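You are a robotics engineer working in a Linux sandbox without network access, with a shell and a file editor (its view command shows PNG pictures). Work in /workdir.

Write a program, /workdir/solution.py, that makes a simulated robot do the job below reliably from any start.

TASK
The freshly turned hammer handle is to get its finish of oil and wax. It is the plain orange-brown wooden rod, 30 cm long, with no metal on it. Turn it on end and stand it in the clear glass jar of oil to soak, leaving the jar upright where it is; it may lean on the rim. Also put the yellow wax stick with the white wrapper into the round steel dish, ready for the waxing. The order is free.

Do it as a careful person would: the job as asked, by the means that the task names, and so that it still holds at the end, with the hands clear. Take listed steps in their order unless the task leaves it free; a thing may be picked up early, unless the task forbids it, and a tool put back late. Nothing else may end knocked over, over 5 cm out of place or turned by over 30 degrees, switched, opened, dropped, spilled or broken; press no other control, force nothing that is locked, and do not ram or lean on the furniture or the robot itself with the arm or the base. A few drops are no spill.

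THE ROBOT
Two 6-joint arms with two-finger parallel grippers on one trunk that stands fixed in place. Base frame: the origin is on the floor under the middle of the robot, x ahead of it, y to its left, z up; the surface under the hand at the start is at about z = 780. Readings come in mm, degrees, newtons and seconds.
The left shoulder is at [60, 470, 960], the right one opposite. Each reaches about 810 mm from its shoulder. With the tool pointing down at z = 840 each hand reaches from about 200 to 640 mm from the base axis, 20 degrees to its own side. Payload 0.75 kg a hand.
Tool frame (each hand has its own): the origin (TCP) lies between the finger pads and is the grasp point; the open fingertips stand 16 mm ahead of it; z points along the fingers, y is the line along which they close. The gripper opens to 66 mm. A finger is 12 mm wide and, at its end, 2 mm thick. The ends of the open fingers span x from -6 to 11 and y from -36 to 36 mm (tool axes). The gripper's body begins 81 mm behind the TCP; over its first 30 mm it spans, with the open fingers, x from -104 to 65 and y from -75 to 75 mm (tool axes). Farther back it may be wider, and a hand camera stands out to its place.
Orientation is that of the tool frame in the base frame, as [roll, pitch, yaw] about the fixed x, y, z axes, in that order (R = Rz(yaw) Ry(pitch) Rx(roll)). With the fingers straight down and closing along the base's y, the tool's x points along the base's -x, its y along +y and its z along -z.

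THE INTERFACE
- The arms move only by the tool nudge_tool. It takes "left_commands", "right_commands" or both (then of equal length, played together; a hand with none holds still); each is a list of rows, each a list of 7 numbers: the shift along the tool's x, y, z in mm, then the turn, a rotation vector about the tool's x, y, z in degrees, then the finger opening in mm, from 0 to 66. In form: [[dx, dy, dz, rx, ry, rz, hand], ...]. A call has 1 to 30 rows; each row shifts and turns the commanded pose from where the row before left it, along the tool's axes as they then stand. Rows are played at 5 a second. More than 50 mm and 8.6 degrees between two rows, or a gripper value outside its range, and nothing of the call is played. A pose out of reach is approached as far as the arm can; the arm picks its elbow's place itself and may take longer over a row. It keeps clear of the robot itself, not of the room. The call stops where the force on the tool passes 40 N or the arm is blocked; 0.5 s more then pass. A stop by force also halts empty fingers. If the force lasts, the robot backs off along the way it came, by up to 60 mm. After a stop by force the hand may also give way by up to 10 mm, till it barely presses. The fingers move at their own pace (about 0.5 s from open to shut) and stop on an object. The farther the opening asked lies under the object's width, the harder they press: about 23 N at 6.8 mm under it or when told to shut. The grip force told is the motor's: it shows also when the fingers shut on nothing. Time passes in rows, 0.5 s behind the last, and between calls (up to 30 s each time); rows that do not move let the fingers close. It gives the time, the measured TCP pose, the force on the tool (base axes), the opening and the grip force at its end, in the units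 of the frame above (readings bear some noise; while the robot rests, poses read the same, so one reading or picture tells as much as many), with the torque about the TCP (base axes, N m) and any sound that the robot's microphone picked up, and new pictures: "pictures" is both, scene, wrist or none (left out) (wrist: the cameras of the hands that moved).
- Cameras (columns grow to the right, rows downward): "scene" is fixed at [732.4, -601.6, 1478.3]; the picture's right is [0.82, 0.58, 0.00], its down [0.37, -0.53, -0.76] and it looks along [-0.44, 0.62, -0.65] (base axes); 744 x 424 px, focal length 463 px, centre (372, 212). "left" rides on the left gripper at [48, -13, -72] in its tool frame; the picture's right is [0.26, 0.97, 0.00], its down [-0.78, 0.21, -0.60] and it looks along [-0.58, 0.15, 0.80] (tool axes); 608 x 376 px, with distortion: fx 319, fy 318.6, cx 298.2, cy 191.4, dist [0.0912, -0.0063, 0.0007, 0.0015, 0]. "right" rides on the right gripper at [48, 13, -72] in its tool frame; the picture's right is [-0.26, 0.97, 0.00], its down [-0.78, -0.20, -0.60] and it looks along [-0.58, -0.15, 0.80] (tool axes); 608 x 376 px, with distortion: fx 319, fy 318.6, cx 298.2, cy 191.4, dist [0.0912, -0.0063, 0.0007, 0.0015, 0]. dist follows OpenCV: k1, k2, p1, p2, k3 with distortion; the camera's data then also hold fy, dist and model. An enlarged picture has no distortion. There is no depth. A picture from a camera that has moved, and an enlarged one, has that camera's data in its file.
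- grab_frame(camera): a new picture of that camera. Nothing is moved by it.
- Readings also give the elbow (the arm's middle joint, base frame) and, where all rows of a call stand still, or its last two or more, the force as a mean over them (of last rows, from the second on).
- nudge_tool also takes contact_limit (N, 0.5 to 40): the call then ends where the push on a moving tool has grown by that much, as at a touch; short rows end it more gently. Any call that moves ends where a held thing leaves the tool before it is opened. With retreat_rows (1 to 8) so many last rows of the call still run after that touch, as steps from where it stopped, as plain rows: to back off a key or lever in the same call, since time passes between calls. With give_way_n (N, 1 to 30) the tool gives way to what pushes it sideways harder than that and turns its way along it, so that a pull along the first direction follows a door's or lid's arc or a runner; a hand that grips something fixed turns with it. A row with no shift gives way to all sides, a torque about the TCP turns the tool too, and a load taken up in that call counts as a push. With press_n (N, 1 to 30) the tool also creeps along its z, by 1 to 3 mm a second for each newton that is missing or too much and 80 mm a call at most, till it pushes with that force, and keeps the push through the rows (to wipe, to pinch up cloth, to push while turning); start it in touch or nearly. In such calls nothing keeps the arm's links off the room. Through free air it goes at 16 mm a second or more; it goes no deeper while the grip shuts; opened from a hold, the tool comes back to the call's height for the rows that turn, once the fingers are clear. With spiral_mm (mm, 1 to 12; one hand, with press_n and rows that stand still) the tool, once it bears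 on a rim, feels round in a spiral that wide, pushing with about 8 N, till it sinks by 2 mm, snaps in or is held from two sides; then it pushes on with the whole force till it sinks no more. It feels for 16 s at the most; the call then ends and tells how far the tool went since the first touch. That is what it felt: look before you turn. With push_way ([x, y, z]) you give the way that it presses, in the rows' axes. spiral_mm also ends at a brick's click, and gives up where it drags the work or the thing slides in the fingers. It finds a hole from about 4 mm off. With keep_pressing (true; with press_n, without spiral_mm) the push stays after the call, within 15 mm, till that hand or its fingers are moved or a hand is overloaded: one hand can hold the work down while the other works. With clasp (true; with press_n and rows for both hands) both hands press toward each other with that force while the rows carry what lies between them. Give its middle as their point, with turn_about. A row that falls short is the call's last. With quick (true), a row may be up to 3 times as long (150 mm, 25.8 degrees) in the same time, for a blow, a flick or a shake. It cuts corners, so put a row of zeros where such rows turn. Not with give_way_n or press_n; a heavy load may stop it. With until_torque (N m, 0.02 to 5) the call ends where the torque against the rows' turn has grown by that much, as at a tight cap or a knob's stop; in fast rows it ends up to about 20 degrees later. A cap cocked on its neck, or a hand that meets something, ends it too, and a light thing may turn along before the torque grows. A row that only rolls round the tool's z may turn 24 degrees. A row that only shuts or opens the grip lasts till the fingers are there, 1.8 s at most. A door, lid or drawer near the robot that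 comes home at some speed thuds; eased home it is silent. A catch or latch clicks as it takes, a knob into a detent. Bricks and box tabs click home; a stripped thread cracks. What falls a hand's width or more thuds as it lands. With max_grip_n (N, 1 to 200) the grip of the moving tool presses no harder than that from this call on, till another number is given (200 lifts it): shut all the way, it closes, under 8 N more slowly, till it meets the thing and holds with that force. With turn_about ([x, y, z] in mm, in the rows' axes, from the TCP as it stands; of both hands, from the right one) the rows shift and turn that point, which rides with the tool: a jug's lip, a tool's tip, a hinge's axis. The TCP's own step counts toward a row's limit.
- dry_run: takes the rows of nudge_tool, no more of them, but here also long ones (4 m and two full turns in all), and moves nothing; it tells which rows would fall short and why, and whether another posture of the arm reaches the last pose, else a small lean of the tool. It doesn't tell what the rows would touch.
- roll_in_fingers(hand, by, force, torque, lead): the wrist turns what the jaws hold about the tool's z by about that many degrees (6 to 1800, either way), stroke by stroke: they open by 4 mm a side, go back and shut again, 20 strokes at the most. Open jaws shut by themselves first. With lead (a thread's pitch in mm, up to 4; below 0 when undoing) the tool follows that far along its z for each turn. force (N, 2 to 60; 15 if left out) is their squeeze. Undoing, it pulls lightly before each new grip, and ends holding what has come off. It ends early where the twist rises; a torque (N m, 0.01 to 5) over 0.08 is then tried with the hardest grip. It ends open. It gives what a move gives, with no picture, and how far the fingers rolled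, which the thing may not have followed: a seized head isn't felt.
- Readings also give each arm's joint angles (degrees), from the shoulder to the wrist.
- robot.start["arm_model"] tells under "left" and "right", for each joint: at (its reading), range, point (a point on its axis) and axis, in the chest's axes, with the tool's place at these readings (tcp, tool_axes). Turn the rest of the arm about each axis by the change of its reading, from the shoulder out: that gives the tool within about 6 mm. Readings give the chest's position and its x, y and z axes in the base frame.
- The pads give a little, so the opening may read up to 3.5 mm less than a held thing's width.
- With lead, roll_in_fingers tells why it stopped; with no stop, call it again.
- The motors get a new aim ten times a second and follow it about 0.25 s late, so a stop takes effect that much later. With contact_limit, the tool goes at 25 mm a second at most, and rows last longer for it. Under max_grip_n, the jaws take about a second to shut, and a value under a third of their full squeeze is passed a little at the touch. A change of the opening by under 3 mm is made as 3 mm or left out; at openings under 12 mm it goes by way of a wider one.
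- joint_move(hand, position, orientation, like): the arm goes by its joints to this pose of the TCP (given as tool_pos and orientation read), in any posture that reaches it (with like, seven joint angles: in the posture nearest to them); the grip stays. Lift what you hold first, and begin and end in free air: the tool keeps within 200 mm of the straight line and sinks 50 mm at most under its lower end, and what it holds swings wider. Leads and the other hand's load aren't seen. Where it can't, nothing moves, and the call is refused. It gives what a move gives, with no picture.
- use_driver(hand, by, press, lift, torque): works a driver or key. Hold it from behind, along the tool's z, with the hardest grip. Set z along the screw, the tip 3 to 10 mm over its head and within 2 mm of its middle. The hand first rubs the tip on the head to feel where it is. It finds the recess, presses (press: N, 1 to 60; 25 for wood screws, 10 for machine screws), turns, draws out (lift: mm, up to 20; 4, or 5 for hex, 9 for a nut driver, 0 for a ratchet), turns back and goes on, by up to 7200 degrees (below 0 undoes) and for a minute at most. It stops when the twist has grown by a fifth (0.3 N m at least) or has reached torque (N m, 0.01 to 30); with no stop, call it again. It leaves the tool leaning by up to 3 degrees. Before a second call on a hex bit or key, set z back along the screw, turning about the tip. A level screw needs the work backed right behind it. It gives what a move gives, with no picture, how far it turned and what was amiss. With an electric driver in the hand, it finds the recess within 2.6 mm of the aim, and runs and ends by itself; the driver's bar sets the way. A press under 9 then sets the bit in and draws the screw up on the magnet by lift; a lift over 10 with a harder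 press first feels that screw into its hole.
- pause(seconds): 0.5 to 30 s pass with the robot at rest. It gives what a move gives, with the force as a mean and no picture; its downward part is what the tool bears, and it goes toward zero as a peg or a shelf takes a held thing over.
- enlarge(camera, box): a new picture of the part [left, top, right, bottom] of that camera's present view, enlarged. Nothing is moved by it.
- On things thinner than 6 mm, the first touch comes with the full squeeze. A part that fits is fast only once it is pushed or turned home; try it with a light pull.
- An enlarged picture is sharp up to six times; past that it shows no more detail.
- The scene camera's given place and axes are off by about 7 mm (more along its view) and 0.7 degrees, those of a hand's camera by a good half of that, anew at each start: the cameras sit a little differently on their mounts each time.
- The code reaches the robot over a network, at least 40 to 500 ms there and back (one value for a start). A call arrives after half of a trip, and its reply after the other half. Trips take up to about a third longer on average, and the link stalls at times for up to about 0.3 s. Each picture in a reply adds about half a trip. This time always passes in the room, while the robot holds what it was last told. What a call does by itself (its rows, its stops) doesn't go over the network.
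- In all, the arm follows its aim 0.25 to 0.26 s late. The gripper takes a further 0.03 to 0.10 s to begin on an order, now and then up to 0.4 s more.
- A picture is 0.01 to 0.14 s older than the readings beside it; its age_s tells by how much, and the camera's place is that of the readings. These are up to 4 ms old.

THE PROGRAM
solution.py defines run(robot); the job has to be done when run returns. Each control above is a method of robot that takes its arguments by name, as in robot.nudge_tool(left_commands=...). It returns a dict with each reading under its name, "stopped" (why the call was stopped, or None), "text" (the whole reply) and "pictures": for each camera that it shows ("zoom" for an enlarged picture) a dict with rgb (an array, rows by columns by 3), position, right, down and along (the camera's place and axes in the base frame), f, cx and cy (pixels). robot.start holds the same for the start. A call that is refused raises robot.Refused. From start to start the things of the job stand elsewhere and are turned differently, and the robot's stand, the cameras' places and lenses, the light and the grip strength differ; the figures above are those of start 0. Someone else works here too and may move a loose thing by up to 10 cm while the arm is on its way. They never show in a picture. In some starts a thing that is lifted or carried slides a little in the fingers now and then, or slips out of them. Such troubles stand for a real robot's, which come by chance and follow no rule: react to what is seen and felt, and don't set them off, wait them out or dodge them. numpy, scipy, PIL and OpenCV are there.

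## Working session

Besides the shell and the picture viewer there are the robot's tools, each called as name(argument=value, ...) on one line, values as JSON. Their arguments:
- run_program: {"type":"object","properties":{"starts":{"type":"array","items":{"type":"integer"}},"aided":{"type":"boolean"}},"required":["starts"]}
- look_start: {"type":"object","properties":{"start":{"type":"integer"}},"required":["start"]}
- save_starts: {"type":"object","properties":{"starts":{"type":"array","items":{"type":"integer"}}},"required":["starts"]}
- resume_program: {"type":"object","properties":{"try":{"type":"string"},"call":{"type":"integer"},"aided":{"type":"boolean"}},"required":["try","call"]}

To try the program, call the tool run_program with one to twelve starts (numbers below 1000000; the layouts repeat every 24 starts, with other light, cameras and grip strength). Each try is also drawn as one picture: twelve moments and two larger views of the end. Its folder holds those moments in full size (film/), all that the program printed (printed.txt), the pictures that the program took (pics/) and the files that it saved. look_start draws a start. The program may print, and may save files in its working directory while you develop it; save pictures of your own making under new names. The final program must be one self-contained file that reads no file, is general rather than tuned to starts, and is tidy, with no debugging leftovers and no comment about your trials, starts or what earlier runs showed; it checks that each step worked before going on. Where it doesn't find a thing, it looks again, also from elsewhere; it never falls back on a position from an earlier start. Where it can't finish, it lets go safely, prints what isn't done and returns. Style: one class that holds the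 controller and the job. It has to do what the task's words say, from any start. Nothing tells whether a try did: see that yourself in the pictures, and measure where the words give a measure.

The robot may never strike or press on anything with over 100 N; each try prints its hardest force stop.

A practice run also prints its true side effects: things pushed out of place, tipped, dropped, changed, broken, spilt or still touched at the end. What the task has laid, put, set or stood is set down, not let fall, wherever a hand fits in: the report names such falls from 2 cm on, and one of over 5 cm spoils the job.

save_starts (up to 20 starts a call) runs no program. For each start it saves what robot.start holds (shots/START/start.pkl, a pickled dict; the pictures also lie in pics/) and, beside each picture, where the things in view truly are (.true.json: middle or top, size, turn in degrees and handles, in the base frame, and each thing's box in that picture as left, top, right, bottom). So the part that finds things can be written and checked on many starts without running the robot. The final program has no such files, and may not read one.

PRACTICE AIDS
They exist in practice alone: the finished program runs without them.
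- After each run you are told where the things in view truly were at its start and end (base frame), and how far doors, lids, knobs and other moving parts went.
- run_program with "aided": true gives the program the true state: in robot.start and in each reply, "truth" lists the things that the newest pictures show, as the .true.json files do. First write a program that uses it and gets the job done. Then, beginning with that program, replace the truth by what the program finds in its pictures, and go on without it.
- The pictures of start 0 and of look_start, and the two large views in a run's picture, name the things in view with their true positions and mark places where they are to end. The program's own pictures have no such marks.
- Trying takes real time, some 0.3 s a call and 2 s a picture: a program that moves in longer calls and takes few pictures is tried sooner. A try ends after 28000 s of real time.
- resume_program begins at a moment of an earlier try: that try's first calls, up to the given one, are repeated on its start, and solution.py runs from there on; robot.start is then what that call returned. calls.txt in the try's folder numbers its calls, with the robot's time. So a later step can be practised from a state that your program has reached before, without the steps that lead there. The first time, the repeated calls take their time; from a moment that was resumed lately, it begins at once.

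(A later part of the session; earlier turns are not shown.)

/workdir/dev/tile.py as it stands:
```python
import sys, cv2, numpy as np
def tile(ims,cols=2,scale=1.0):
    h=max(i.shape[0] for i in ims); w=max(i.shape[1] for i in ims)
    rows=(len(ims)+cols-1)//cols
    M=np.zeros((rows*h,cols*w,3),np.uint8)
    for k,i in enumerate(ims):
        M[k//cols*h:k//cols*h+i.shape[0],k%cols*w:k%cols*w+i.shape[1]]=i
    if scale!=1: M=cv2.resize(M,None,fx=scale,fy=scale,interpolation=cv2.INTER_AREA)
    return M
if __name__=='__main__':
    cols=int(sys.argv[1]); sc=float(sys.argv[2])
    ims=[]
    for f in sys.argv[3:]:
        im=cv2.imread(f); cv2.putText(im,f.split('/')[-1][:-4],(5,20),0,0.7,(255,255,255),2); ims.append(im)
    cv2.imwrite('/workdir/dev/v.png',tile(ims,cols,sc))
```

```bash
cd /workdir; cat runs/028_start133/printed.txt; grep -v "push\|bias" runs/028_start133/log.txt | cut -c1-200 | sed -n 12,60p; echo ------; cat runs/029_start143/printed.txt;  grep -v "bias" runs/029_start143/log.txt | cut -c1-210 | sed -n 12,130p
```

```text
Setback: the wax would not line up with the dish
Setback: the wax would not line up with the dish
Done: the wax is in the dish.
Done: the handle is in the jar.
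[7] #17 look({}, ['right'], True) -> True: r:d 0.18/0.09 r:w 0.77/1.00 r:j 0.54/0.25 r:h 0.96/1.00
GRASP wax right at 10 tilt 20 lean 0 x-1.0 flip 0 3.7s
   #18 swing l [ 27.6 -25.7 106.9  -1.9  98.9   4.4] -> [ 0.2 -1.1 -0.2  0.1  0.2  0.5] at [ 246.3  380.9 1105.2] gap 66.0 t 26.8
   #19 fingers r 44 -> 43.9 0.1
   #20 swing r [ 28.5  40.3  57.1   9.7  61.4 -18.7] -> [ 0.1 -1.8  0.9 -0.4  0.6  0.4] at [ 582.6 -141.7  942.5] gap 43.9 t 30.4
[8] #24 refresh() -> False: s:d 0.87/1.00 s:w 0.70/1.00 s:w 0.17/1.00 s:j 0.60/1.00 s:h 0.98/0.97 s:h 0.69/0.98
[9] #26 look({'wax': 17.5}, ['right'], True) -> True: r:w 0.81/0.83 r:d 0.02/0.03 r:j 0.60/0.43 r:h 0.00/0.00
[10] #29 look({'wax': 17.5}, ['right'], True) -> True: r:w 0.74/0.70 r:d 0.00/0.00 r:j 0.36/0.22 r:h 0.00/0.00
   #31 fingers r 0 -> 23.2 33.3
PUT
[11] #36 refresh() -> False: s:d 0.86/1.00 s:j 0.59/0.96 s:h 0.98/1.00 s:h 0.68/1.00
   #36 fingers l 66.0 -> 66.0 0.0
   #37 swing l [ 63.4 -26.4 140.  -30.4  37.3  49.7] -> [-0.3 -1.2 -0.2  0.3  0.5 -0.3] at [241.2 238.5 979.9] gap 66.0 t 52.2
[12] #39 look({'dish': 18}, ['scene', 'left'], False) -> True: s:d 0.87/1.00 l:d 0.97/1.00
      held [11.7 -0.   3.7] axis [-94.9  -0.   31.7] rel [ 155.4 -234.6   73.3] dir [67.1 74.1  3. ]
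   #40 swing r [29.2 59.  35.  19.6 90.  -2.2] -> [ 0.2  1.3 -0.7 -0.5 -0.1  0. ] at [ 524.1 -118.8  838.2] gap 23.2 t 56.0
   #41 swing r [35.8 47.1 42.4 18.5 69.7 -3.6] -> [ 0.   1.1 -0.6 -0.2  0.8  0.2] at [532.2 -41.  930.1] gap 23.2 t 57.4
   #42 swing r [ 50.1  50.7  52.6  40.   33.7 -43.9] -> [-0.2 -1.3 -0.5 -0.9  0.9  0.9] at [454.3 127.8 925.4] gap 23.2 t 59.1
[13] #45 look({'wax': 60, 'dish': 18}, ['scene', 'left', 'right'], False) -> True: s:w 0.42/0.64 s:d 0.83/0.78 l:w 0.70/0.78 l:d 0.96/1.00 r:w 0.37/0.25 r:d 0.00/0.00
      held [52.5  0.  -8.5] axis [-95.   -0.   31.1] rel [-16.5 -22.4 108.1] dir [25.3 77.2 58.4]
      berth [19.8 74.  64.3] cost [4.9 4.9]
[14] #49 look({'wax': 60, 'dish': 18}, ['scene', 'left', 'right'], False) -> True: s:w 0.08/0.37 s:d 0.84/0.75 l:w 0.87/0.76 l:d 0.96/0.84 r:w 0.75/0.34 r:d 0.00/0.00
      held [49.3  0.  -2.5] axis [-96.1  -0.   27.6] rel [ -2.6   2.5 103.1] dir [39.4 66.1 63.8]
      berth [26.2 72.  64.3] cost [5.8 5.8]
[15] #53 look({'wax': 60, 'dish': 18}, ['scene', 'left', 'right'], False) -> True: s:w 0.37/0.21 s:d 0.86/0.75 l:w 0.81/0.74 l:d 0.96/0.87 r:w 0.78/0.39 r:d 0.00/0.00
      held [48.8  0.  -2.4] axis [-96.3  -0.   27.1] rel [  4.6   1.5 102.9] dir [34.7 68.3 64.3]
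      berth [32.4 69.4 64.3] cost [5.3 5.3]
[16] #57 look({'wax': 24, 'dish': 18}, ['scene', 'left', 'right'], False) -> True: s:w 0.41/0.60 s:d 0.81/0.72 l:w 0.68/0.75 l:d 0.96/0.74 r:w 0.77/0.34 r:d 0.00/0.00
      held [46.7  0.  -2.2] axis [-95.1  -0.   30.9] rel [ 0.8  6.1 76. ] dir [47.6 64.  60.4]
      berth [38.3 66.3 64.3] cost [4.1 4.1]
[17] #62 look({'wax': 24, 'dish': 18}, ['scene', 'left', 'right'], False) -> True: s:w 0.15/0.78 s:d 0.79/0.72 l:w 0.61/0.79 l:d 0.96/0.71 r:w 0.83/0.43 r:d 0.00/0.00
      held [44.1  0.  -2.3] axis [-91.   -0.   41.5] rel [ 0.9  4.4 69.8] dir [54.1 62.9 55.9]
      berth [45.8 65.4 60.2] cost [5.4 5.4]
[18] #67 look({'wax': 24, 'dish': 18}, ['scene', 'left', 'right'], False) -> True: s:w 0.61/0.62 s:d 0.77/0.74 l:w 0.58/0.85 l:d 0.96/0.72 r:w 0.69/0.44 r:d 0.00/0.00
      held [39.8  0.  -0.1] axis [-96.    0.   27.8] rel [ 5.2  9.4 77.7] dir [ 5.4 74.6 66.4]
      berth [25.  68.7 68.2] cost [2.8 2.8]
[19] #72 look({'wax': 24, 'dish': 18}, ['scene', 'left', 'right'], False) -> True: s:w 0.38/0.53 s:d 0.84/0.76 l:w 0.59/0.82 l:d 0.96/0.72 r:w 0.69/0.48 r:d 0.00/0.02
      held [53.5  0.  -4.2] axis [-95.7  -0.   28.9] rel [-2.8  1.8 80.2] dir [39.6 63.3 66.6]
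      berth [30.9 66.3 68.2] cost [2.8 2.8]
SETBACK RuntimeError('the wax would not line up with the dish')
PUT
[20] #78 refresh() -> False: s:d 0.85/0.82 s:j 0.66/1.00 s:h 0.98/0.72 s:h 0.76/0.60
   #78 fingers l 66.0 -> 66.0 0.2
   #79 swing l [ 69.4  -3.5 125.7 -43.2  41.4  80.5] -> [-0.3 -2.4  0.9  0.6 -0.3 -0.4] at [269.7 180.1 953.8] gap 66.0 t 101.5
[21] #81 look({'dish': 18}, ['scene', 'left'], False) -> True: s:d 0.86/0.83 l:d 0.95/1.00
      held [53.5  0.  -4.2] axis [-95.7  -0.   28.9] rel [ -1.   -2.8 136.1] dir [26.1 69.3 67.1]
   #82 swing r [ 50.9  49.6  47.1  36.4  33.8 -65.7] -> [-0.1  0.9  0.1  0.4  0.3 -0.3] at [463.  136.3 946.4] gap 22.6 t 104.3
   #83 swing r [56.3 47.9 46.2 -5.  31.9 -2. ] -> [-0.1  1.1  0.4  0.6  0.3 -0.7] at [469.8 132.  953.6] gap 22.5 t 106.0
   #84 swing r [ 60.4  49.8  51.4 -47.6  27.5  41.9] -> [-0.1 -0.7 -0.5  1.   0.7 -1. ] at [478.7 131.2 957.9] gap 22.3 t 107.9
------
Setback: this way into the dish is too tight
Setback: the wax caught on something on its way down
Setback: the wax caught on something on its way down
Done: the wax is in the dish.
Done: the handle is in the jar.
[7] #14 look({}, ['right'], True) -> True: r:d 0.11/0.23 r:d 0.03/0.12 r:d 0.00/0.00 r:w 0.94/0.93 r:j 0.51/0.60 r:j 0.51/0.28 r:j 0.47/0.61 r:h 0.98/1.00
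GRASP wax right at 10 tilt 20 lean 0 x-1.0 flip 0 1.9s
   #15 swing l [ 25.  -28.3 110.1  -0.5  98.2   0.5] -> [ 0.3 -1.  -0.2 -0.  -0.   0.3] at [ 248.   379.8 1105. ] gap 65.9 t 16.6
   #16 fingers r 44 -> 44.0 0.1
   #17 swing r [ 47.3  43.7  49.7 -16.   78.4  86.6] -> [ 0.1 -1.8  0.8  0.5  0.5 -0.5] at [493.5 -73.4 940.9] gap 44.0 t 20.0
[8] #21 refresh() -> False: s:d 0.76/1.00 s:w 0.96/1.00 s:w 0.15/1.00 s:j 0.58/0.95
   #22 push r [  1.   -2.2 -64.3] [-4.   3.  -0.5] got [  3.3  -1.5 -63.4] [-3.7  2.3 -0.8] F [-20.9 -22.5  -2. ] gap 44.0 z 877.5
[9] #23 look({'wax': 17.5}, ['right'], True) -> True: r:w 0.82/0.75 r:d 0.00/0.00 r:d 0.00/0.00 r:d 0.00/0.00 r:j 0.23/0.25 r:j 0.23/0.16 r:j 0.26/0.15 r:h 0.00/0.26
   #24 push r [ 27.3 -20.3 -39.6] [-0.  0. -0.] got [ 26.8 -18.2 -35.1] [ 0.4 -0.2 -0.3] F [3.2 4.  5.8] gap 44.0 z 841.1
[10] #25 look({'wax': 17.5}, ['right'], True) -> True: r:w 0.83/0.66 r:d 0.00/0.00 r:j 0.14/0.13 r:h 0.00/0.00
   #26 push r [ 10.6  -6.3 -41. ] [-0.8  2.6 -1.6] got [  9.9  -8.6 -45. ] [-1.3  2.5 -1.2] F [-18.9 -16.9   3. ] gap 44.0 z 797.5
   #27 push r [0.7 2.3 4. ] [ 0.  0. -0.] got [1.6 1.2 3.1] [ 0.1  0.1 -0.3] F [-24.9 -22.1   2. ] gap 44.0 z 800.6
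   #28 fingers r 0 -> 24.0 28.1
   #29 push r [-0.6  0.7 55.9] [ 0.4 -0.1 -0.2] got [-4.2 -3.1 26.8] [-1.6  1.9 -0.4] F [-1.6 -2.  -9.6] gap 24.0 z 827.4
   #30 push r [ 3.6  3.8 29.1] [ 2.  -2.   0.2] got [ 4.1  4.7 27.2] [ 2.  -1.8  0.3] F [ 3.2  1.3 -9.4] gap 24.0 z 854.6
PUT
[11] #33 refresh() -> False: s:d 0.78/1.00 s:j 0.56/0.95
   #33 fingers l 66.0 -> 65.9 0.1
   #34 swing l [ 19.4 -36.4 146.3  25.5  55.4 -63.8] -> [ 0.1 -1.3 -0.3 -0.3  0.6  0.2] at [233.8 330.2 967.1] gap 65.9 t 40.2
[12] #36 look({'dish': 18}, ['scene', 'left'], False) -> True: s:d 0.79/1.00 l:d 0.90/1.00 l:d 0.22/1.00 l:d 0.21/0.82
      held [13.7  0.   5.3] axis [-93.9  -0.   34.4] rel [ 218.7 -266.8   68. ] dir [ 81.9 -57.3  -0.6]
   #37 swing r [ 67.9  40.6  58.5 -28.   51.3  66. ] -> [-0.2  0.9  0.1  0.4  0.2  0.2] at [367.6 101.7 934.9] gap 24.0 t 43.8
   #38 swing r [ 75.   48.6  55.7 -39.   36.4  57.5] -> [ 0.  -1.7  0.9  0.2  0.7  0.6] at [309.4 181.  922.5] gap 24.0 t 45.1
[13] #41 look({'wax': 60, 'dish': 18}, ['scene', 'left', 'right'], False) -> True: s:w 0.73/0.33 s:d 0.77/0.81 l:w 0.92/0.64 l:d 0.91/1.00 r:w 0.23/0.48 r:d 0.13/0.35 r:d 0.02/0.06 r:d 0.00/0.00
      held [12.3  0.  -0.6] axis [-93.7   0.   35. ] rel [ -1.6   5.2 134. ] dir [58.8 57.7 56.7]
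      berth [58.6 58.6 55.9] cost [4.4 4.4]
   #42 push r [ 7.4  0.9 -0.4] [-1.9 -1.1 -0.9] got [4.2 3.7 0.7] [-1.4 -1.1  0.3] F [ -7.1 -27.3  -1. ] gap 24.0 z 923.3
   #43 push r [ 2.6 -2.5  0. ] [-0.  0. -0.] got [ 3.9 -1.3 -0.1] [-0.  -0.  -0.2] F [-1.2 -4.6  2.6] gap 24.0 z 923.2
[14] #46 look({'wax': 60, 'dish': 18}, ['scene', 'left', 'right'], False) -> True: s:w 0.58/0.29 s:d 0.78/0.80 l:w 0.91/0.61 l:d 0.91/1.00 r:w 0.31/0.33 r:d 0.00/0.00
      held [13.2 -0.  -0.9] axis [-93.7   0.   34.8] rel [  8.3   5.1 134.4] dir [56.4 60.2 56.5]
      berth [58.6 58.6 55.9] cost [3.9 3.9]
   #47 push r [ -2.1   0.6 -67.3] [ 0.5  1.  -1.2] got [  1.4   0.1 -60.5] [ 0.7  0.4 -1.1] F [0.7 4.8 5.6] gap 24.0 z 862.7
   #48 push r [-4.1  0.3  0. ] [-0.  0. -0.] got [-4.4  0.6 -2. ] [ 0.  -0.   0.1] F [1.1 3.6 4.1] gap 24.0 z 860.7
[15] #51 look({'wax': 24, 'dish': 18}, ['scene', 'left', 'right'], False) -> True: s:w 0.58/0.27 s:d 0.78/0.72 l:w 0.55/0.56 l:d 0.91/0.60 r:w 0.58/0.38 r:d 0.39/0.30
      held [20.1  0.  -3. ] axis [-91.3  -0.   40.8] rel [ 1.5  6.3 73.8] dir [63.1 60.8 48.3]
      berth [60.6 60.6 51.5] cost [5.4 5.4]
   #52 push r [5.1 0.7 1.9] [ 1.7 -1.3  1.2] got [ 2.   1.4 -4.1] [ 1.3 -1.   0.9] F [ 1.7 11.2  1.7] gap 24.0 z 862.3
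   #53 push r [ 3.6 -0.6  0. ] [ 0. -0.  0.] got [ 3.5 -1.7 -0.6] [-0.  -0.  -0.3] F [-1.  -1.6  1.7] gap 24.0 z 861.7
[16] #56 look({'wax': 24, 'dish': 18}, ['scene', 'left', 'right'], False) -> True: s:w 0.50/0.24 s:d 0.80/0.70 l:w 0.56/0.57 l:d 0.92/0.63 r:w 0.42/0.37 r:d 0.17/0.23
      held [18.9  0.  -6.9] axis [-88.6  -0.   46.4] rel [ 4.4  5.7 72.3] dir [66.3 59.6 45.3]
      berth [56.5 56.5 60.2] cost [5.1 5.1]
   #57 push r [-2.3 -2.   9.2] [  3.9 -10.2   0.4] got [ 0.  -4.6 -8.3] [ 2.5 -9.9  1.1] F [ 5.3 19.3 -8.3] gap 24.0 z 853.3
   #58 push r [-2.4  4.2  0. ] [ 0. -0. -0.] got [-3.   3.   3.3] [0.1 0.1 0.3] F [ -1.6 -13.2  -0.6] gap 24.0 z 856.6
[17] #61 look({'wax': 24, 'dish': 18}, ['scene', 'left', 'right'], False) -> True: s:w 0.48/0.19 s:d 0.80/0.70 l:w 0.63/0.47 l:d 0.93/0.61 r:w 0.79/0.46 r:d 0.00/0.00
      held [  5.    0.  -10.4] axis [-82.6   0.   56.4] rel [ 1.1  2.6 66.9] dir [51.6 66.8 53.7]
SETBACK RuntimeError('this way into the dish is too tight')
   #62 push r [ 5.3  3.4 81.5] [-0.7  4.3 -4.4] got [ 5.3  7.  63.2] [-2.3  4.4 -5. ] F [  1.   -2.6 -10. ] gap 24.0 z 908.3
   #63 push r [-0.  -3.6 18.3] [ 1.6 -0.2  0.5] got [-1.5 -0.8 23.3] [ 1.9 -0.4  0.5] F [ 6.5 31.8 -4.3] gap 24.0 z 931.6
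PUT
[18] #66 refresh() -> False: s:d 0.80/0.80 s:j 0.60/0.95 s:h 0.97/1.00 s:h 0.66/1.00
SPOT True 2.3
LAY [380.  40.] [86.6 50. ]
   #67 swing l [ 24.4 -25.5 107.1   3.  100.6   2.8] -> [-0.1 -2.3  0.7  0.2 -0.2 -0.5] at [ 243.2  382.8 1104.3] gap 65.9 t 84.2
   #68 swing r [ 62.   44.4  67.  -24.6  50.   51.3] -> [ 0.1  1.  -0.  -0.  -0.4  0.3] at [387.4  44.8 831.2] gap 24.0 t 85.8
SET DOWN
   #69 push r [ -0.  -0. -20.] [0. 0. 0.] got [-0.3  0.1 -5. ] [ 0.9 -0.3  0.1] F [ 6.6 13.2  0.9] gap 24.0 z 826.2
   #70 push r [ -0.  -0. -20.] [0. 0. 0.] got [ 1.7  1.2 -7.4] [ 0.9 -0.7 -0. ] F [1.1 2.2 5.3] gap 24.0 z 818.8
   #71 push r [ -0.  -0. -20.] [0. 0. 0.] got [  1.6   1.8 -13.5] [ 0.4 -0.5  0.2] F [2.2 4.4 9.2] gap 24.0 z 805.3
   #72 push r [ 0.  0. 16.] [0. 0. 0.] got [-1.7 -2.8 -1.6] [-0.6  0.7 -0.5] F [ 2.4  4.  -0.7] gap 24.0 z 803.7
SETBACK RuntimeError('the wax caught on something on its way down')
   #73 push r [-0.1 -0.1 36.5] [-1.2  0.4  0.4] got [-3.8 -5.6 13.7] [-3.7  1.7  0.6] F [ -0.1  -2.4 -10.1] gap 24.0 z 817.4
   #74 push r [ 3.7  5.5 22.8] [ 2.5 -1.3 -0.3] got [ 3.4  5.8 22.2] [ 2.1 -1.2  0. ] F [ 2.6  5.4 -6.8] gap 24.0 z 839.6
PUT
[19] #77 refresh() -> False: s:d 0.77/1.00 s:j 0.60/0.95 s:h 0.97/1.00 s:h 0.61/0.91
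SPOT True 2.0
LAY [380.  40.] [86.6 50. ]
SET DOWN
   #78 push r [ -0.  -0. -20.] [0. 0. 0.] got [3.1 5.3 2.2] [ 2.1 -1.1  0. ] F [ 6.1 13.1  0.8] gap 24.0 z 841.8
   #79 push r [ -0.  -0. -20.] [0. 0. 0.] got [ 1.2  1.8 -8.3] [ 1.  -0.5 -0.1] F [1.6 4.  5.1] gap 24.0 z 833.5
   #80 push r [ 0.  0. 16.] [0. 0. 0.] got [-2.  -3.9 -2. ] [-1.2  0.7  0. ] F [-0.7 -1.2 -3.9] gap 24.0 z 831.5
SETBACK RuntimeError('the wax caught on something on its way down')
PUT
[20] #83 refresh() -> False: s:d 0.76/1.00 s:j 0.61/0.95 s:h 0.98/1.00 s:h 0.65/1.00
SPOT True 2.0
LAY [380.  40.] [86.6 50. ]
SET DOWN
   #84 push r [ -0.  -0. -20.] [0. 0. 0.] got [ 1.4  2.7 -2. ] [ 1.1 -0.6  0. ] F [0.2 1.9 4.1] gap 24.0 z 829.5
   #85 push r [ -0.  -0. -20.] [0. 0. 0.] got [ -0.3  -1.2 -19. ] [-0.   0.  -0.2] F [3.3 4.1 5.3] gap 24.0 z 810.5
   #86 push r [ -0.  -0. -17.] [0. 0. 0.] got [  2.1   1.5 -11.9] [ 0.2 -0.6  0.1] F [ 0.  -2.2  8.8] gap 24.0 z 798.6
   #87 push r [-0. -0. -7.] [0. 0. 0.] got [ 0.1 -0.2 -6.1] [ 0.   0.1 -0. ] F [ -5.6 -10.6  10.8] gap 24.0 z 792.5
   #88 push r [-0. -0. -7.] [0. 0. 0.] got [ 1.7  2.1 -0.3] [ 0.7 -0.5  0.1] F [ 1.   1.1 12.9] gap 24.0 z 792.2
   #89 push r [ 0.   0.  10.7] [0. 0. 0.] got [-0.2  0.   0. ] [-0.   0.1  0. ] F [-1.7 -4.5  4.7] gap 24.0 z 792.2
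   #90 fingers r 44 -> 44.0 0.0
   #91 push r [ 0.  0. 70.] [0. 0. 0.] got [-4.7 -7.5 38.3] [-3.   1.5 -0.1] F [-0.7 -3.3 -8.4] gap 44.0 z 828.9
   #92 push r [ 4.7  7.5 31.7] [ 3.  -1.5  0.1] got [ 4.3 10.3 28.8] [ 2.9 -1.4  0.3] F [-0.7 -0.9 -8.4] gap 44.0 z 857.7
   #93 swing r [ 25.5 -22.7 104.4  -5.2 105.1   4.3] -> [ 0.3 -0.9 -0.2 -0.2 -0.4  0.3] at [ 249.4 -379.6 1104.4] gap 44.0 t 132.5
[21] #95 find('dish', None) -> None: s:d 0.73/1.00
      at [300.6 176.  780. ] [100.   0.   0.] False
[22] #97 find('wax', None) -> None: s:w 0.99/1.00 s:w 0.15/1.00 s:w 0.18/1.00 s:w 0.14/1.00 s:w 0.17/1.00
      at [390.5  46.2 791. ] [89.2 45.2  0. ] False
[23] #102 find('jar', None) -> None: s:j 0.60/0.95 s:j 0.60/0.95 s:j 0.29/1.00 s:j 0.47/1.00 s:j 0.28/1.00
      at [604.   17.6 780. ] [100.   0.   0.] False
[24] #104 find('handle', None) -> None: s:h 0.96/1.00 s:h 0.67/1.00 s:h 0.21/1.00 s:h 0.36/1.00
      at [ 393.7 -216.   796.3] [ -1.5 100.    0. ] False
GRASP wax left at 0 tilt 0 lean 0 x-1.0 flip 0 1.6s
   #105 swing r [ 22.2 -27.9 109.    1.6 101.1  -0.5] -> [ 0.2 -0.8 -0.3 -0.3  0.5  0.3] at [ 247.5 -381.6 1104.2] gap 44.0 t 144.3
   #106 fingers l 44 -> 44.0 0.2
   #107 swing l [53.1 36.2 63.4 -0.  75.8 80.6] -> [-0.2 -2.   1.1  0.2  0.1 -0.4] at [382.7  40.2 934.9] gap 44.0 t 148.4
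[25] #111 refresh() -> False: s:d 0.74/1.00 s:j 0.60/0.95 s:h 0.97/0.85 s:h 0.72/0.73 s:w 0.99/1.00 s:w 0.13/1.00
   #112 push l [ -1.9   1.  -59.9] [ 4.8  3.5 -0. ] got [ -0.6   0.6 -60.2] [ 4.7  3.1 -0.1] F [-14.1  18.8  -1.2] gap 44.0 z 874.7
[26] #113 look({'wax': 17.5}, ['left'], True) -> True: l:w 0.95/0.87 l:d 0.37/0.18 l:d 0.20/0.33 l:d 0.04/0.37 l:j 0.01/0.27 l:j 0.05/0.17 l:j 0.00/0.06 l:h 0.00/0.00
   #114 push l [ 16.3   9.7 -33.1] [-2.6  1.5  0.1] got [ 14.4   6.2 -30.4] [-3.   1.3  0.1] F [ 4.4 -4.9  4.8] gap 44.0 z 837.7
   #115 push l [1.9 3.5 0. ] [ 0.  0. -0.] got [ 1.9  4.7 -3.7] [0.3 0.3 0.1] F [ 6.2 -7.   3.2] gap 44.0 z 834.0
[27] #116 look({'wax': 17.5}, ['left'], True) -> True: l:w 0.97/0.75 l:d 0.16/0.08 l:j 0.00/0.00 l:h 0.00/0.00
   #117 push l [ -4.6  -5.7 -36.3] [-0.  0. -0.] got [ -1.7  -5.8 -31. ] [-0.4 -0.4 -0.2] F [ 3.6 -3.1  5.4] gap 44.0 z 803.3
   #118 push l [-2.9  0.1 -5.3] [-0.  0.  0.] got [-2.9  0.4 -5.2] [-0.   0.  -0.1] F [ 3.8 -3.7  4.9] gap 44.0 z 798.1
   #119 fingers l 0 -> 24.3 28.6
   #120 push l [ 0.3 -0.1 57.2] [-0.3  1.3  0.3] got [-5.4  4.2 30.6] [2.2 2.9 0.4] F [-0.6  1.6 -8.9] gap 24.3 z 828.4
   #121 push l [ 5.7 -4.3 26.6] [-2.5 -1.7 -0.1] got [ 6.  -5.1 27.2] [-2.6 -1.4 -0. ] F [  9.3 -12.1  -4.7] gap 24.3 z 855.6
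PUT
[28] #124 refresh() -> False: s:d 0.73/1.00 s:j 0.62/0.95 s:h 0.96/0.83 s:h 0.71/0.71
   #125 fingers r 66.0 -> 65.9 0.1
   #126 swing r [ 87.8  17.9  98.5 -32.9  39.2  62.7] -> [-0.  -1.9  0.6  0.3  0.8 -0.3] at [154.9  40.2 941.9] gap 65.9 t 172.7
[29] #128 look({'dish': 18}, ['scene', 'right'], False) -> True: s:d 0.77/1.00 r:d 0.68/1.00 r:d 0.30/1.00 r:d 0.23/0.96
      held [ 0.1 -0.   6.8] axis [-100.     0.     2.3] rel [  91.6 -131.2   71.5] dir [89.  45.4 -3. ]
   #129 swing l [47.6 29.  78.  13.1 94.2 27.5] -> [-0.1  0.4 -0.2  0.  -0.5  0.5] at [306.3 129.2 920.1] gap 24.3 t 176.5
   #130 swing l [45.  31.7 82.3 10.4 99.9 14.8] -> [ 0.2 -1.9 -0.3 -0.1 -0.3  0.3] at [299.  174.5 910. ] gap 24.3 t 177.7
[30] #133 look({'wax': 60, 'dish': 18}, ['scene', 'right', 'left'], False) -> True: s:w 0.84/0.35 s:d 0.74/0.66 r:w 0.72/0.78 r:d 0.71/1.00 l:w 0.49/0.35 l:d 0.31/0.12 l:d 0.13/0.38 l:d 0.08/0.30
      held [0.  0.  9.9] axis [-100.     0.    -2.3] rel [ -7.    5.2 122.4] dir [ 75.3 -43.3 -49.5]
```

```bash
cd /workdir; python3 dev/tile.py 3 0.75 runs/029_start143/d14_{0,1,2}.jpg runs/029_start143/d15_{0,1,2}.jpg runs/029_start143/d16_{0,1,2}.jpg runs/029_start143/d17_{0,1,2}.jpg
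```

```text
(no output)
```

View /workdir/dev/v.png

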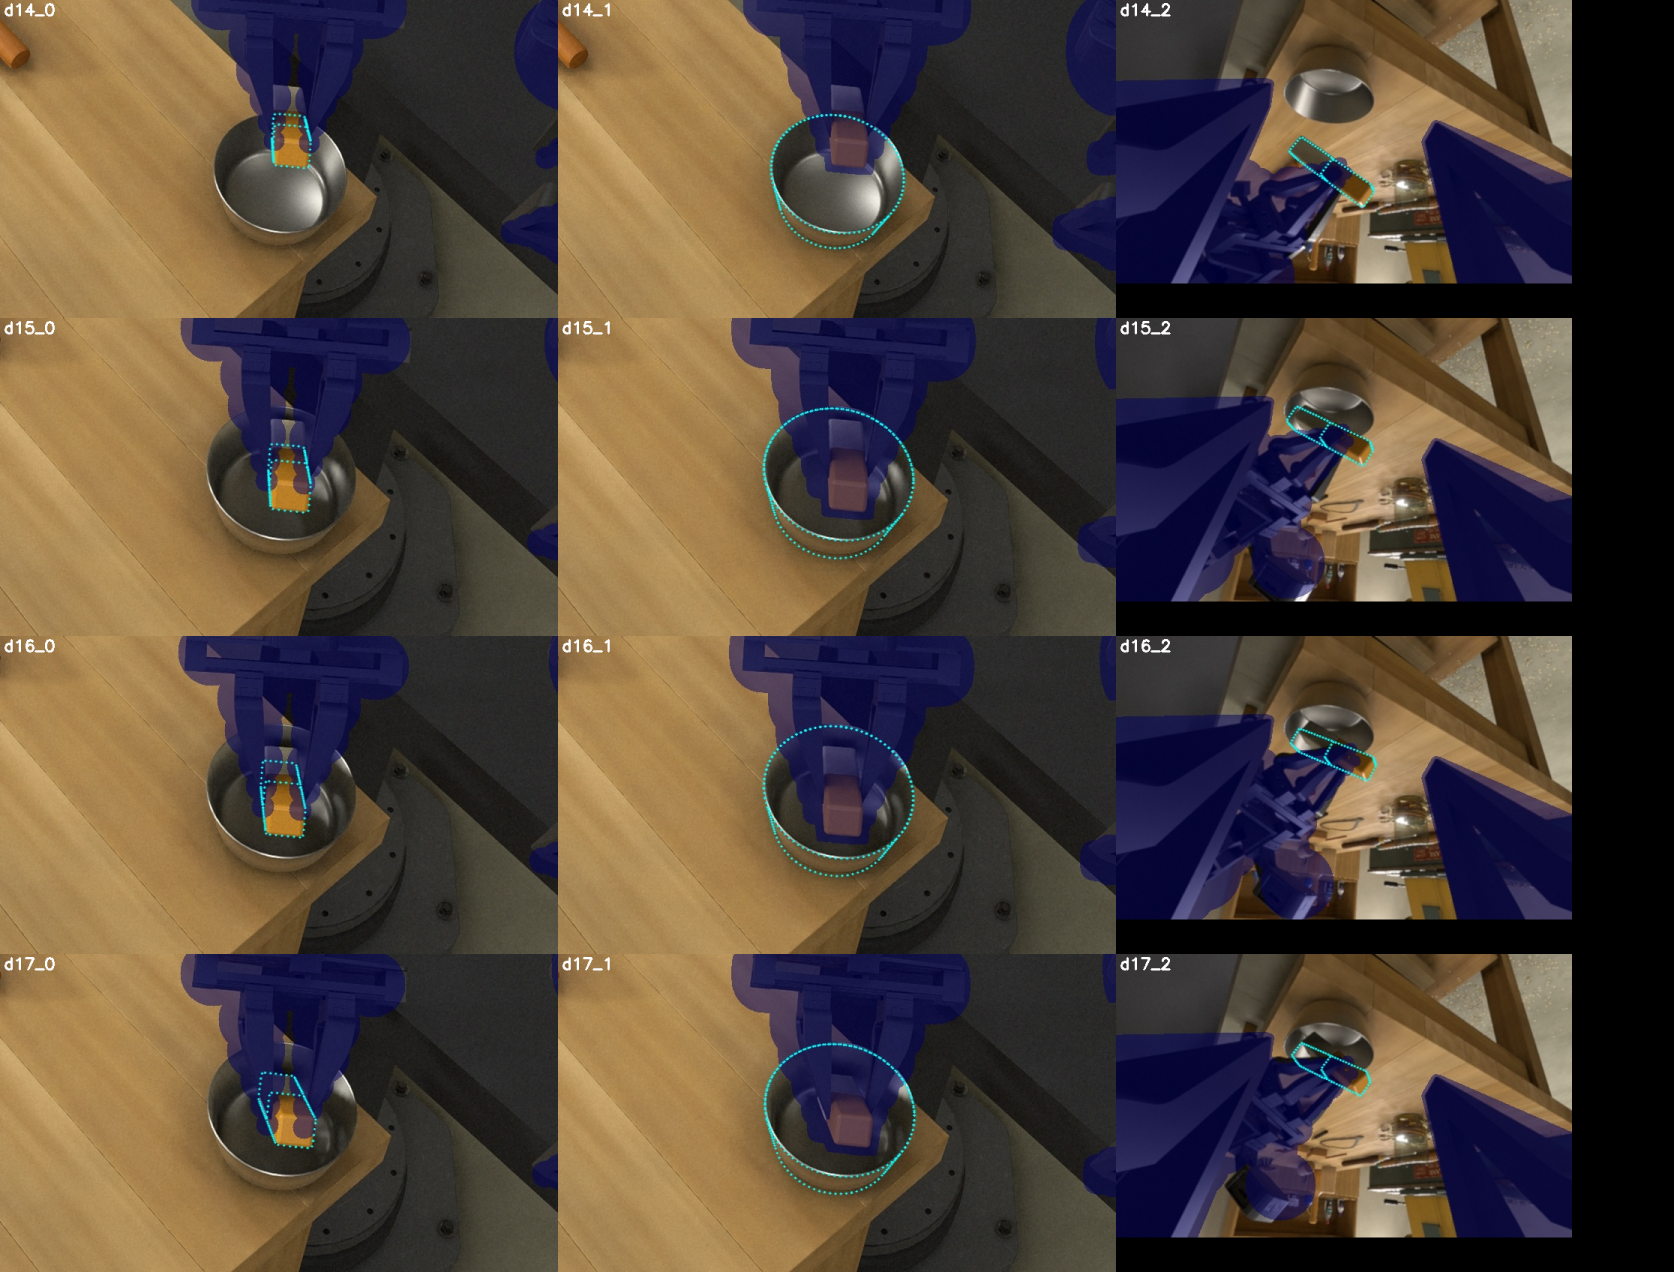

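```bash
cd /workdir; cat runs/029_start146/printed.txt; grep -B2 -A3 "stopped" runs/029_start146/log.txt | cut -c1-190; echo -----; cat runs/029_start149/printed.txt;  grep -v "bias\|push\|berth" runs/029_start149/log.txt | cut -c1-190 | sed -n 3,75p
```

```text
Done: the wax is in the dish.
Done: the handle is in the jar.
   #24 push r [ 3.7 -2.   0.8] [ 0. -0.  0.] got [ 5.3 -1.9  0.4] [ 0.2 -0.3 -0.2] F [-31.1 -20.2   1.5] gap 44.0 z 801.2
   #25 fingers r 0 -> 23.9 33.4
   #26 stopped: stopped in row 5 (right hand): the force on the tool passed its limit at 40 N (the reading
   #26 push r [-1.6 -0.5 55.4] [-0.1 -1.4  0.2] got [-2.1 -5.5 30.2] [-1.5  0.4 -0.2] F [8.  6.1 1.2] gap 23.9 z 831.4
   #27 stopped: stopped in row 3 (right hand): the force on the tool passed its limit at 40 N (the reading
   #27 push r [ 0.5  5.  25.2] [ 1.4 -1.8  0.5] got [-3.1  0.5  2.8] [0.2 0.1 0.1] F [-30.2 -20.4  -1.3] gap 23.9 z 834.2
   #28 stopped: stopped in row 3 (right hand): the force on the tool passed its limit at 40 N (the reading
   #28 push r [ 3.6  4.5 22.4] [ 1.2 -2.   0.3] got [ 1.5  0.7 -2.4] [ 0.1 -0.4  0.1] F [8.7 5.6 0.4] gap 23.9 z 831.8
   #29 push r [ 2.1  3.8 24.8] [ 1.1 -1.6  0.3] got [0.3 0.6 6.2] [ 0.3 -0.1  0.3] F [32.8 22.  -3.3] gap 23.9 z 838.0
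PUT
-----
Setback: the wax is not where it was
Done: the wax is in the dish.
Done: the handle is in the jar.
[2] #4 find('dish', None) -> None: s:d 0.69/1.00
      at [450.7 209.7 780. ] [100.   0.   0.] False
[3] #6 find('wax', None) -> None: s:w 0.96/1.00 s:w 0.12/1.00 s:w 0.22/1.00 s:w 0.23/1.00 s:w 0.28/1.00
      at [544.  -81.1 791. ] [ 19.  -98.2   0. ] False
[4] #7 find('jar', None) -> None: s:j 0.79/1.00
      at [537.8  78.3 780. ] [100.   0.   0.] False
[5] #9 find('handle', None) -> None: s:h 0.93/1.00 s:h 0.49/1.00 s:h 0.07/1.00 s:h 0.07/1.00
      at [ 396.4 -179.6  796.3] [ -2.4 100.    0. ] False
[6] #10 look({}, ['left'], True) -> True: l:d 0.84/1.00 l:d 0.16/1.00 l:d 0.22/1.00 l:w 0.00/0.00 l:j 0.84/0.69 l:j 0.68/0.84 l:j 0.42/0.63 l:h 0.69/0.28
[7] #11 look({}, ['right'], True) -> True: r:d 0.08/0.27 r:d 0.07/0.19 r:d 0.00/0.00 r:w 0.93/1.00 r:j 0.45/0.53 r:j 0.37/0.50 r:j 0.49/0.34 r:h 0.99/0.85
GRASP wax right at 0 tilt -20 lean 12 x1.0 flip 0 1.5s
   #12 swing l [ 19.7 -28.2 108.7   0.9 100.5  -4.6] -> [ 0.1 -0.9 -0.1 -0.  -0.3  0.2] at [ 248.6  380.4 1103.9] gap 66.0 t 12.5
   #13 fingers r 44 -> 44.0 0.0
   #14 swing r [ 31.2  34.   68.4  18.8  55.4 -81. ] -> [ 0.1 -1.6  0.1 -0.3  0.8  0.3] at [ 534.4 -122.7  946.2] gap 44.0 t 16.8
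[8] #18 refresh() -> False: s:d 0.70/1.00 s:w 0.95/1.00 s:w 0.13/1.00 s:j 0.78/1.00 s:h 0.92/0.63 s:h 0.55/0.65
[9] #20 look({'wax': 17.5}, ['right'], True) -> True: r:w 0.88/0.78 r:d 0.73/0.58 r:d 0.44/1.00 r:d 0.43/0.57 r:j 0.61/1.00 r:j 0.47/0.71 r:j 0.65/0.87 r:h 0.09/0.03
[10] #23 look({'wax': 17.5}, ['right'], True) -> True: r:w 0.90/0.74 r:d 0.76/0.64 r:j 0.79/0.81 r:h 0.00/0.00
   #25 fingers r 0 -> 24.2 32.8
PUT
[11] #30 refresh() -> False: s:d 0.71/1.00 s:j 0.77/1.00
SPOT True 1.9
LAY [340.  40.] [  -0. -100.]
   #31 swing r [ 56.5  42.3  59.7  12.7  57.4 -41.3] -> [-0.1  0.9  0.2 -0.1 -0.  -0.4] at [369.   45.7 887. ] gap 24.0 t 37.1
   #32 swing r [ 58.8  44.2  61.8  11.   59.7 -37.9] -> [-0.1 -1.   0.1  0.2 -0.6 -0.2] at [342.5  42.9 872. ] gap 24.0 t 38.0
SET DOWN
   #40 fingers r 44 -> 44.0 0.1
   #43 swing r [ 27.7 -25.9 107.8   0.8 100.2   0.5] -> [ 0.1 -0.6 -0.3  0.1 -0.2 -0.2] at [ 249.4 -379.9 1104.2] gap 44.0 t 55.1
[12] #45 find('dish', None) -> None: s:d 0.71/1.00
      at [450.8 209.7 780. ] [100.   0.   0.] False
[13] #47 find('wax', None) -> None: s:w 0.86/1.00 s:w 0.12/1.00 s:w 0.19/1.00 s:w 0.24/1.00 s:w 0.29/1.00
      at [340.5  39.9 791. ] [   0.9 -100.     0. ] False
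[14] #48 find('jar', None) -> None: s:j 0.81/1.00
      at [537.9  78.3 780. ] [100.   0.   0.] False
[15] #50 find('handle', None) -> None: s:h 0.93/1.00 s:h 0.54/1.00 s:h 0.08/1.00 s:h 0.10/1.00
      at [ 396.4 -177.2  796.3] [ -2.6 100.    0. ] False
GRASP wax left at 0 tilt 0 lean 0 x-1.0 flip 0 3.1s
   #51 fingers l 44 -> 44.0 0.0
   #52 swing l [ 54.8  27.6  77.4   0.3  71.3 -34.3] -> [-0.2 -1.9  0.8  0.1  0.3 -0. ] at [342.4  50.9 931.3] gap 44.0 t 64.6
[16] #56 refresh() -> False: s:d 0.69/1.00 s:j 0.80/1.00 s:h 0.94/1.00 s:h 0.55/1.00 s:w 0.86/1.00 s:w 0.09/1.00
[17] #58 look({'wax': 17.5}, ['left'], True) -> True: l:w 0.96/0.91 l:d 0.00/0.00 l:d 0.00/0.00 l:d 0.00/0.00 l:j 0.13/0.05 l:j 0.07/0.34 l:j 0.04/0.07 l:h 0.93/0.62
[18] #60 look({'wax': 17.5}, ['left'], True) -> True: l:w 0.96/0.81 l:d 0.00/0.00 l:j 0.00/0.00 l:h 0.67/0.30
   #63 fingers l 0 -> 24.0 32.9
PUT
[19] #68 refresh() -> False: s:d 0.71/1.00 s:j 0.80/1.00 s:h 0.93/1.00 s:h 0.56/1.00
   #69 fingers r 66.0 -> 66.0 0.2
   #70 swing r [ 69.1 -15.4 104.6 -14.7  60.4  23.9] -> [-0.2 -2.3  0.7  0.3  0.4 -0.3] at [ 235.6 -141.9 1109.1] gap 66.0 t 84.0
   #71 swing r [ 79.3   9.2 101.1 -31.7  39.   50. ] -> [-0.1 -2.2  0.7  0.4  0.6 -0.1] at [219.   -2.4 998.4] gap 66.0 t 85.3
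[20] #73 look({'dish': 18}, ['scene', 'right'], False) -> True: s:d 0.71/1.00 r:d 0.66/0.32 r:d 0.26/0.56 r:d 0.27/0.45
      held [0.3 0.  6.4] axis [-100.     0.     0.8] rel [-109.1 -171.    71.3] dir [  -0.6 -100.    -1.4]
   #74 swing l [ 42.   25.1  84.4 -20.7  71.1 -31. ] -> [ 0.2  0.8 -0.4  0.5  0.3 -0.2] at [451.3 196.6 909.7] gap 24.0 t 88.2
   #75 swing l [ 44.6  36.6  72.7 -29.5  90.2 -53.2] -> [-0.2 -2.2  1.1  0.5 -0.7  0.2] at [451.3 214.7 909.3] gap 24.0 t 89.3
[21] #78 look({'wax': 60, 'dish': 18}, ['scene', 'right', 'left'], False) -> True: s:w 0.58/0.57 s:d 0.74/0.86 r:w 0.57/0.68 r:d 0.75/0.98 r:d 0.42/0.56 r:d 0.41/0.34 l:w 0.77/0.43 l:d 0.26/
      held [0.9 0.  7.7] axis [-100.     0.     0.1] rel [  0.1   7.8 126.9] dir [-19.9 -81.8 -54. ]
[22] #82 look({'wax': 24, 'dish': 18}, ['scene', 'right', 'left'], False) -> True: s:w 0.50/0.58 s:d 0.74/0.67 r:w 0.75/0.32 r:d 0.78/0.54 l:w 0.88/0.40 l:d 0.68/0.37
      held [0.6 0.  8. ] axis [-100.    -0.    -0.4] rel [ 1.4  8.1 67.6] dir [-29.4 -78.  -55.3]
SET DOWN
   #89 fingers l 44 -> 44.0 0.2
   #92 swing l [ 13.3 -26.  107.8  10.5 101.9  -7.8] -> [ 0.2 -0.6 -0.2 -0.2  0.  -0.4] at [ 248.6  380.4 1103.5] gap 44.0 t 113.9
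   #93 swing r [ 28.5 -28.8 109.6  -0.5  97.2  -0.4] -> [ 0.1 -1.  -0.1 -0.1 -0.5 -0. ] at [ 249.3 -380.7 1103.8] gap 66.0 t 115.9
[23] #95 in_vessel('scene', 'wax', 0) -> True: s:w 0.42/1.00 s:w 0.44/1.00 s:w 0.53/1.00
[24] #97 find('jar', None) -> None: s:j 0.80/1.00
      at [537.9  78.3 780. ] [100.   0.   0.] False
[25] #99 find('handle', None) -> None: s:h 0.93/1.00 s:h 0.56/1.00 s:h 0.10/1.00 s:h 0.13/1.00
      at [ 396.3 -177.1  796.3] [ -2.3 100.    0. ] False
GRASP handle right at -15 tilt -10 lean 0 x1.0 flip 0 1.9s
   #100 swing l [ 19.7 -28.2 108.7   0.9 100.5  -4.6] -> [-0.4 -0.7 -0.3  0.4  0.4 -0.2] at [ 247.3  381.  1104. ] gap 44.0 t 121.2
   #101 fingers r 58 -> 58.1 0.1
   #102 swing r [ 46.3  25.6  81.6  -9.   76.8 136.9] -> [-0.2 -1.9  0.7  0.2  0.3 -0.3] at [ 397.6 -165.5  928.5] gap 58.1 t 125.4
[26] #105 refresh() -> False: s:d 0.64/1.00 s:j 0.79/1.00 s:h 0.94/1.00 s:h 0.54/1.00
[27] #107 look({'handle': 17.5}, ['right'], True) -> True: r:h 0.98/0.55 r:d 0.00/0.00 r:d 0.00/0.00 r:d 0.00/0.00 r:j 0.00/0.00 r:j 0.00/0.00 r:j 0.00/0.00
[28] #110 look({'handle': 17.5}, ['right'], True) -> True: r:h 0.99/0.63 r:d 0.00/0.00 r:j 0.00/0.00
   #113 fingers r 0 -> 24.0 32.4
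PUT
```

```bash
cd /workdir; grep -v "bias\|push\|berth" runs/029_start149/log.txt | cut -c1-210 | sed -n 76,140p
```

```text
[29] #117 refresh() -> False: s:d 0.66/1.00 s:j 0.79/1.00
   #118 fingers l 66.0 -> 66.0 0.0
   #119 swing l [ 30.9  -6.2 121.1  20.9  32.2 -31.5] -> [-0.2 -2.1 -0.2 -0.1  0.7 -0.1] at [391.4 210.3 989.8] gap 66.0 t 145.2
[30] #121 look({'jar': 18}, ['scene', 'left'], False) -> True: s:j 0.79/1.00 l:j 0.82/1.00 l:j 0.59/1.00 l:j 0.47/0.66
      held [16.3 -0.   1.5] axis [ 98.7  -0.  -16. ] rel [-140.  -252.5   73.9] dir [ -2.8 100.   -1.2]
   #122 swing r [ 47.1  30.   69.8 -23.2  16.1  63.1] -> [ 0.2  1.1  0.8 -0.6  0.8  0.7] at [ 536.1    4.  1034.9] gap 24.0 t 149.2
   #123 swing r [ 43.3  38.8  63.1 -26.2 -24.4  33.4] -> [ 0.1 -1.6  0.7 -0.6  0.7  0.8] at [ 556.7   41.2 1141.4] gap 24.0 t 150.8
   #124 swing r [ 45.2  43.7  63.6 -28.  -33.6  24.5] -> [-0.  -1.6  0.1  0.2  0.8 -0. ] at [ 533.4   70.  1107.9] gap 24.0 t 151.9
[31] #126 look({'handle': 60, 'jar': 18}, ['scene', 'left'], False) -> True: s:h 0.95/0.86 s:j 0.88/0.94 l:h 0.94/0.49 l:j 0.85/1.00
      held [13.7 -0.  -5.4] axis [ 99.4  -0.  -10.8] rel [  9.8 -20.4 314.6] dir [  4.6   6.6 -99.7]
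[32] #129 look({'handle': 60, 'jar': 18}, ['scene', 'left'], False) -> True: s:h 0.99/0.80 s:j 0.88/0.96 l:h 0.95/0.47 l:j 0.82/1.00
      held [15.1 -0.  -5.8] axis [ 99.5   0.  -10.4] rel [ -0.9  -0.9 308.9] dir [  -1.3    1.4 -100. ]
[33] #132 look({'handle': 24, 'jar': 18}, ['scene', 'left'], False) -> True: s:h 0.98/0.80 s:j 0.85/0.89 l:h 0.88/0.59 l:j 0.85/0.94
      held [15.6  0.  -4.5] axis [ 99.4  -0.  -11.1] rel [ -0.7   1.5 248.4] dir [   0.6   -0.4 -100. ]
SET DOWN
   #141 fingers r 58 -> 57.9 0.0
   #144 swing l [ 23.5 -25.4 105.6   0.5 101.7   0.6] -> [ 0.2 -0.9  0.7  0.  -0.2 -0.3] at [ 246.6  380.6 1099.8] gap 66.0 t 185.9
   #145 swing r [ 30.5 -30.4 110.8   0.2  96.9   3.4] -> [ 0.2 -0.9 -0.1 -0.2 -0.4  0.1] at [ 248.7 -380.6 1104.2] gap 57.9 t 189.8
[34] #147 in_vessel('scene', 'wax', 0) -> False: s:w 0.46/1.00 s:w 0.45/1.00 s:w 0.45/1.00
   #158 fingers l 66.0 -> 66.0 0.0
   #159 swing l [ 41.   -2.1  99.6   5.   70.4 -18.2] -> [-0.3 -2.1  0.6 -0.1  0.6  0.1] at [ 332.1  206.2 1030.5] gap 66.0 t 195.9
   #166 swing l [ 23.5 -25.4 105.6   0.5 101.7   0.6] -> [ 0.3 -0.9 -0.1  0.1 -0.3 -0.2] at [ 248.4  379.4 1103.7] gap 66.0 t 199.2
   #167 fingers r 66.0 -> 66.0 0.0
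   #168 swing r [ 44.5  -5.1 107.    5.9  61.3 -19.8] -> [ 0.  -2.2  0.7 -0.6  0.6  0.8] at [ 330.7 -208.9 1022.2] gap 66.0 t 202.1
[35] #174 find('dish', None) -> None: s:d 0.37/1.00 s:d 0.35/0.91 s:d 0.27/1.00 s:d 0.19/0.68 s:d 0.16/1.00 s:d 0.35/1.00 s:d 0.35/0.85 s:d 0.26/1.00 s:d 0.19/0.66 s:d 0.35/1.00 l:d 0.76/0.71 l:d 0.76/0.71 l:d 
      at [464.2 172.1 780. ] [100.   0.   0.] False
   #181 swing r [ 30.5 -30.4 110.8   0.2  96.9   3.4] -> [ 0.4 -0.9 -0.1 -0.  -0.3 -0.4] at [ 248.3 -379.5 1104.5] gap 66.0 t 209.6
   #188 fingers l 66.0 -> 66.0 0.1
   #189 swing l [ 41.   -2.1  99.6   5.   70.4 -18.2] -> [-0.2 -2.1  0.5 -0.2  0.8  0.1] at [ 331.8  206.2 1030.7] gap 66.0 t 215.2
[36] #191 find('wax', None) -> None: s:w 0.44/1.00 s:w 0.05/1.00 s:w 0.37/0.50 s:w 0.10/0.68 s:w 0.29/1.00 s:w 0.02/1.00 s:w 0.28/1.00 s:w 0.19/1.00 s:w 0.37/1.00 s:w 0.15/1.00 s:w 0.32/1.00 s:w 0.26/1.00 s:w 0
      at [451.6 220.6 791. ] [-26.1 -96.5   0. ] False
[37] #192 in_vessel('scene', 'handle', 0) -> True: s:h 0.83/1.00 s:h 0.65/1.00
GRASP wax left at -20 tilt 20 lean 0 x-1.0 flip 1 1.2s
   #194 fingers l 44 -> 44.0 0.0
   #195 swing l [  15.2   19.    93.7 -160.7  -64.6   81.7] -> [ 0.3 -1.9  0.5 -0.1  0.2 -0.1] at [470.6 276.5 927.8] gap 44.0 t 225.2
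[38] #196 refresh() -> False: s:j 0.65/1.00
[39] #198 look({'wax': 41}, ['left'], True) -> False: l:w 0.35/1.00 l:d 0.63/0.60 l:d 0.27/0.69 l:d 0.20/0.55 l:j 0.71/0.30 l:j 0.58/0.37 l:j 0.42/0.37
SETBACK RuntimeError('the wax is not where it was')
   #199 swing l [ 19.7 -28.2 108.7   0.9 100.5  -4.6] -> [-0.1 -1.1  0.8 -0.1 -0.4 -0.3] at [ 246.7  381.9 1099.7] gap 44.0 t 232.6
   #212 fingers l 66.0 -> 66.0 0.0
   #213 swing l [ 39.1  -5.  104.1   6.4  68.2 -22.2] -> [-0.3 -2.2  0.6  0.   0.5 -0.1] at [ 332.3  205.9 1030.7] gap 66.0 t 239.8
[40] #214 find('dish', None) -> None: s:d 0.16/1.00 s:d 0.40/0.92 s:d 0.25/1.00 s:d 0.20/0.64 s:d 0.36/1.00 s:d 0.16/1.00 s:d 0.38/0.86 s:d 0.27/1.00 s:d 0.19/0.65 s:d 0.35/1.00 l:d 0.83/0.78
      at [453.4 205.3 780. ] [100.   0.   0.] False
   #221 swing l [ 19.7 -28.2 108.7   0.9 100.5  -4.6] -> [ 0.4 -0.9 -0.2  0.1 -0.3 -0.3] at [ 248.   379.  1103.8] gap 66.0 t 244.9
   #228 fingers l 66.0 -> 66.0 0.0
   #229 swing l [ 39.1  -5.  104.1   6.4  68.2 -22.2] -> [-0.2 -2.2  0.5 -0.3  0.5  0.2] at [ 332.3  205.6 1030.9] gap 66.0 t 250.0
[41] #236 find('wax', None) -> None: s:w 0.34/1.00 s:w 0.16/1.00 s:w 0.33/0.49 s:w 0.09/0.68 s:w 0.30/1.00 s:w 0.02/1.00 s:w 0.32/1.00 s:w 0.17/1.00 s:w 0.37/1.00 s:w 0.14/1.00 s:w 0.42/1.00 s:w 0.38/1.00 s:w 0
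      at [454.4 213.4 819.3] [-21.1 -84.5 -49.1] True
[42] #237 in_vessel('scene', 'handle', 0) -> True: s:h 0.84/1.00 s:h 0.61/1.00
END 250.0 calls 238 real 349 cpu 75
```

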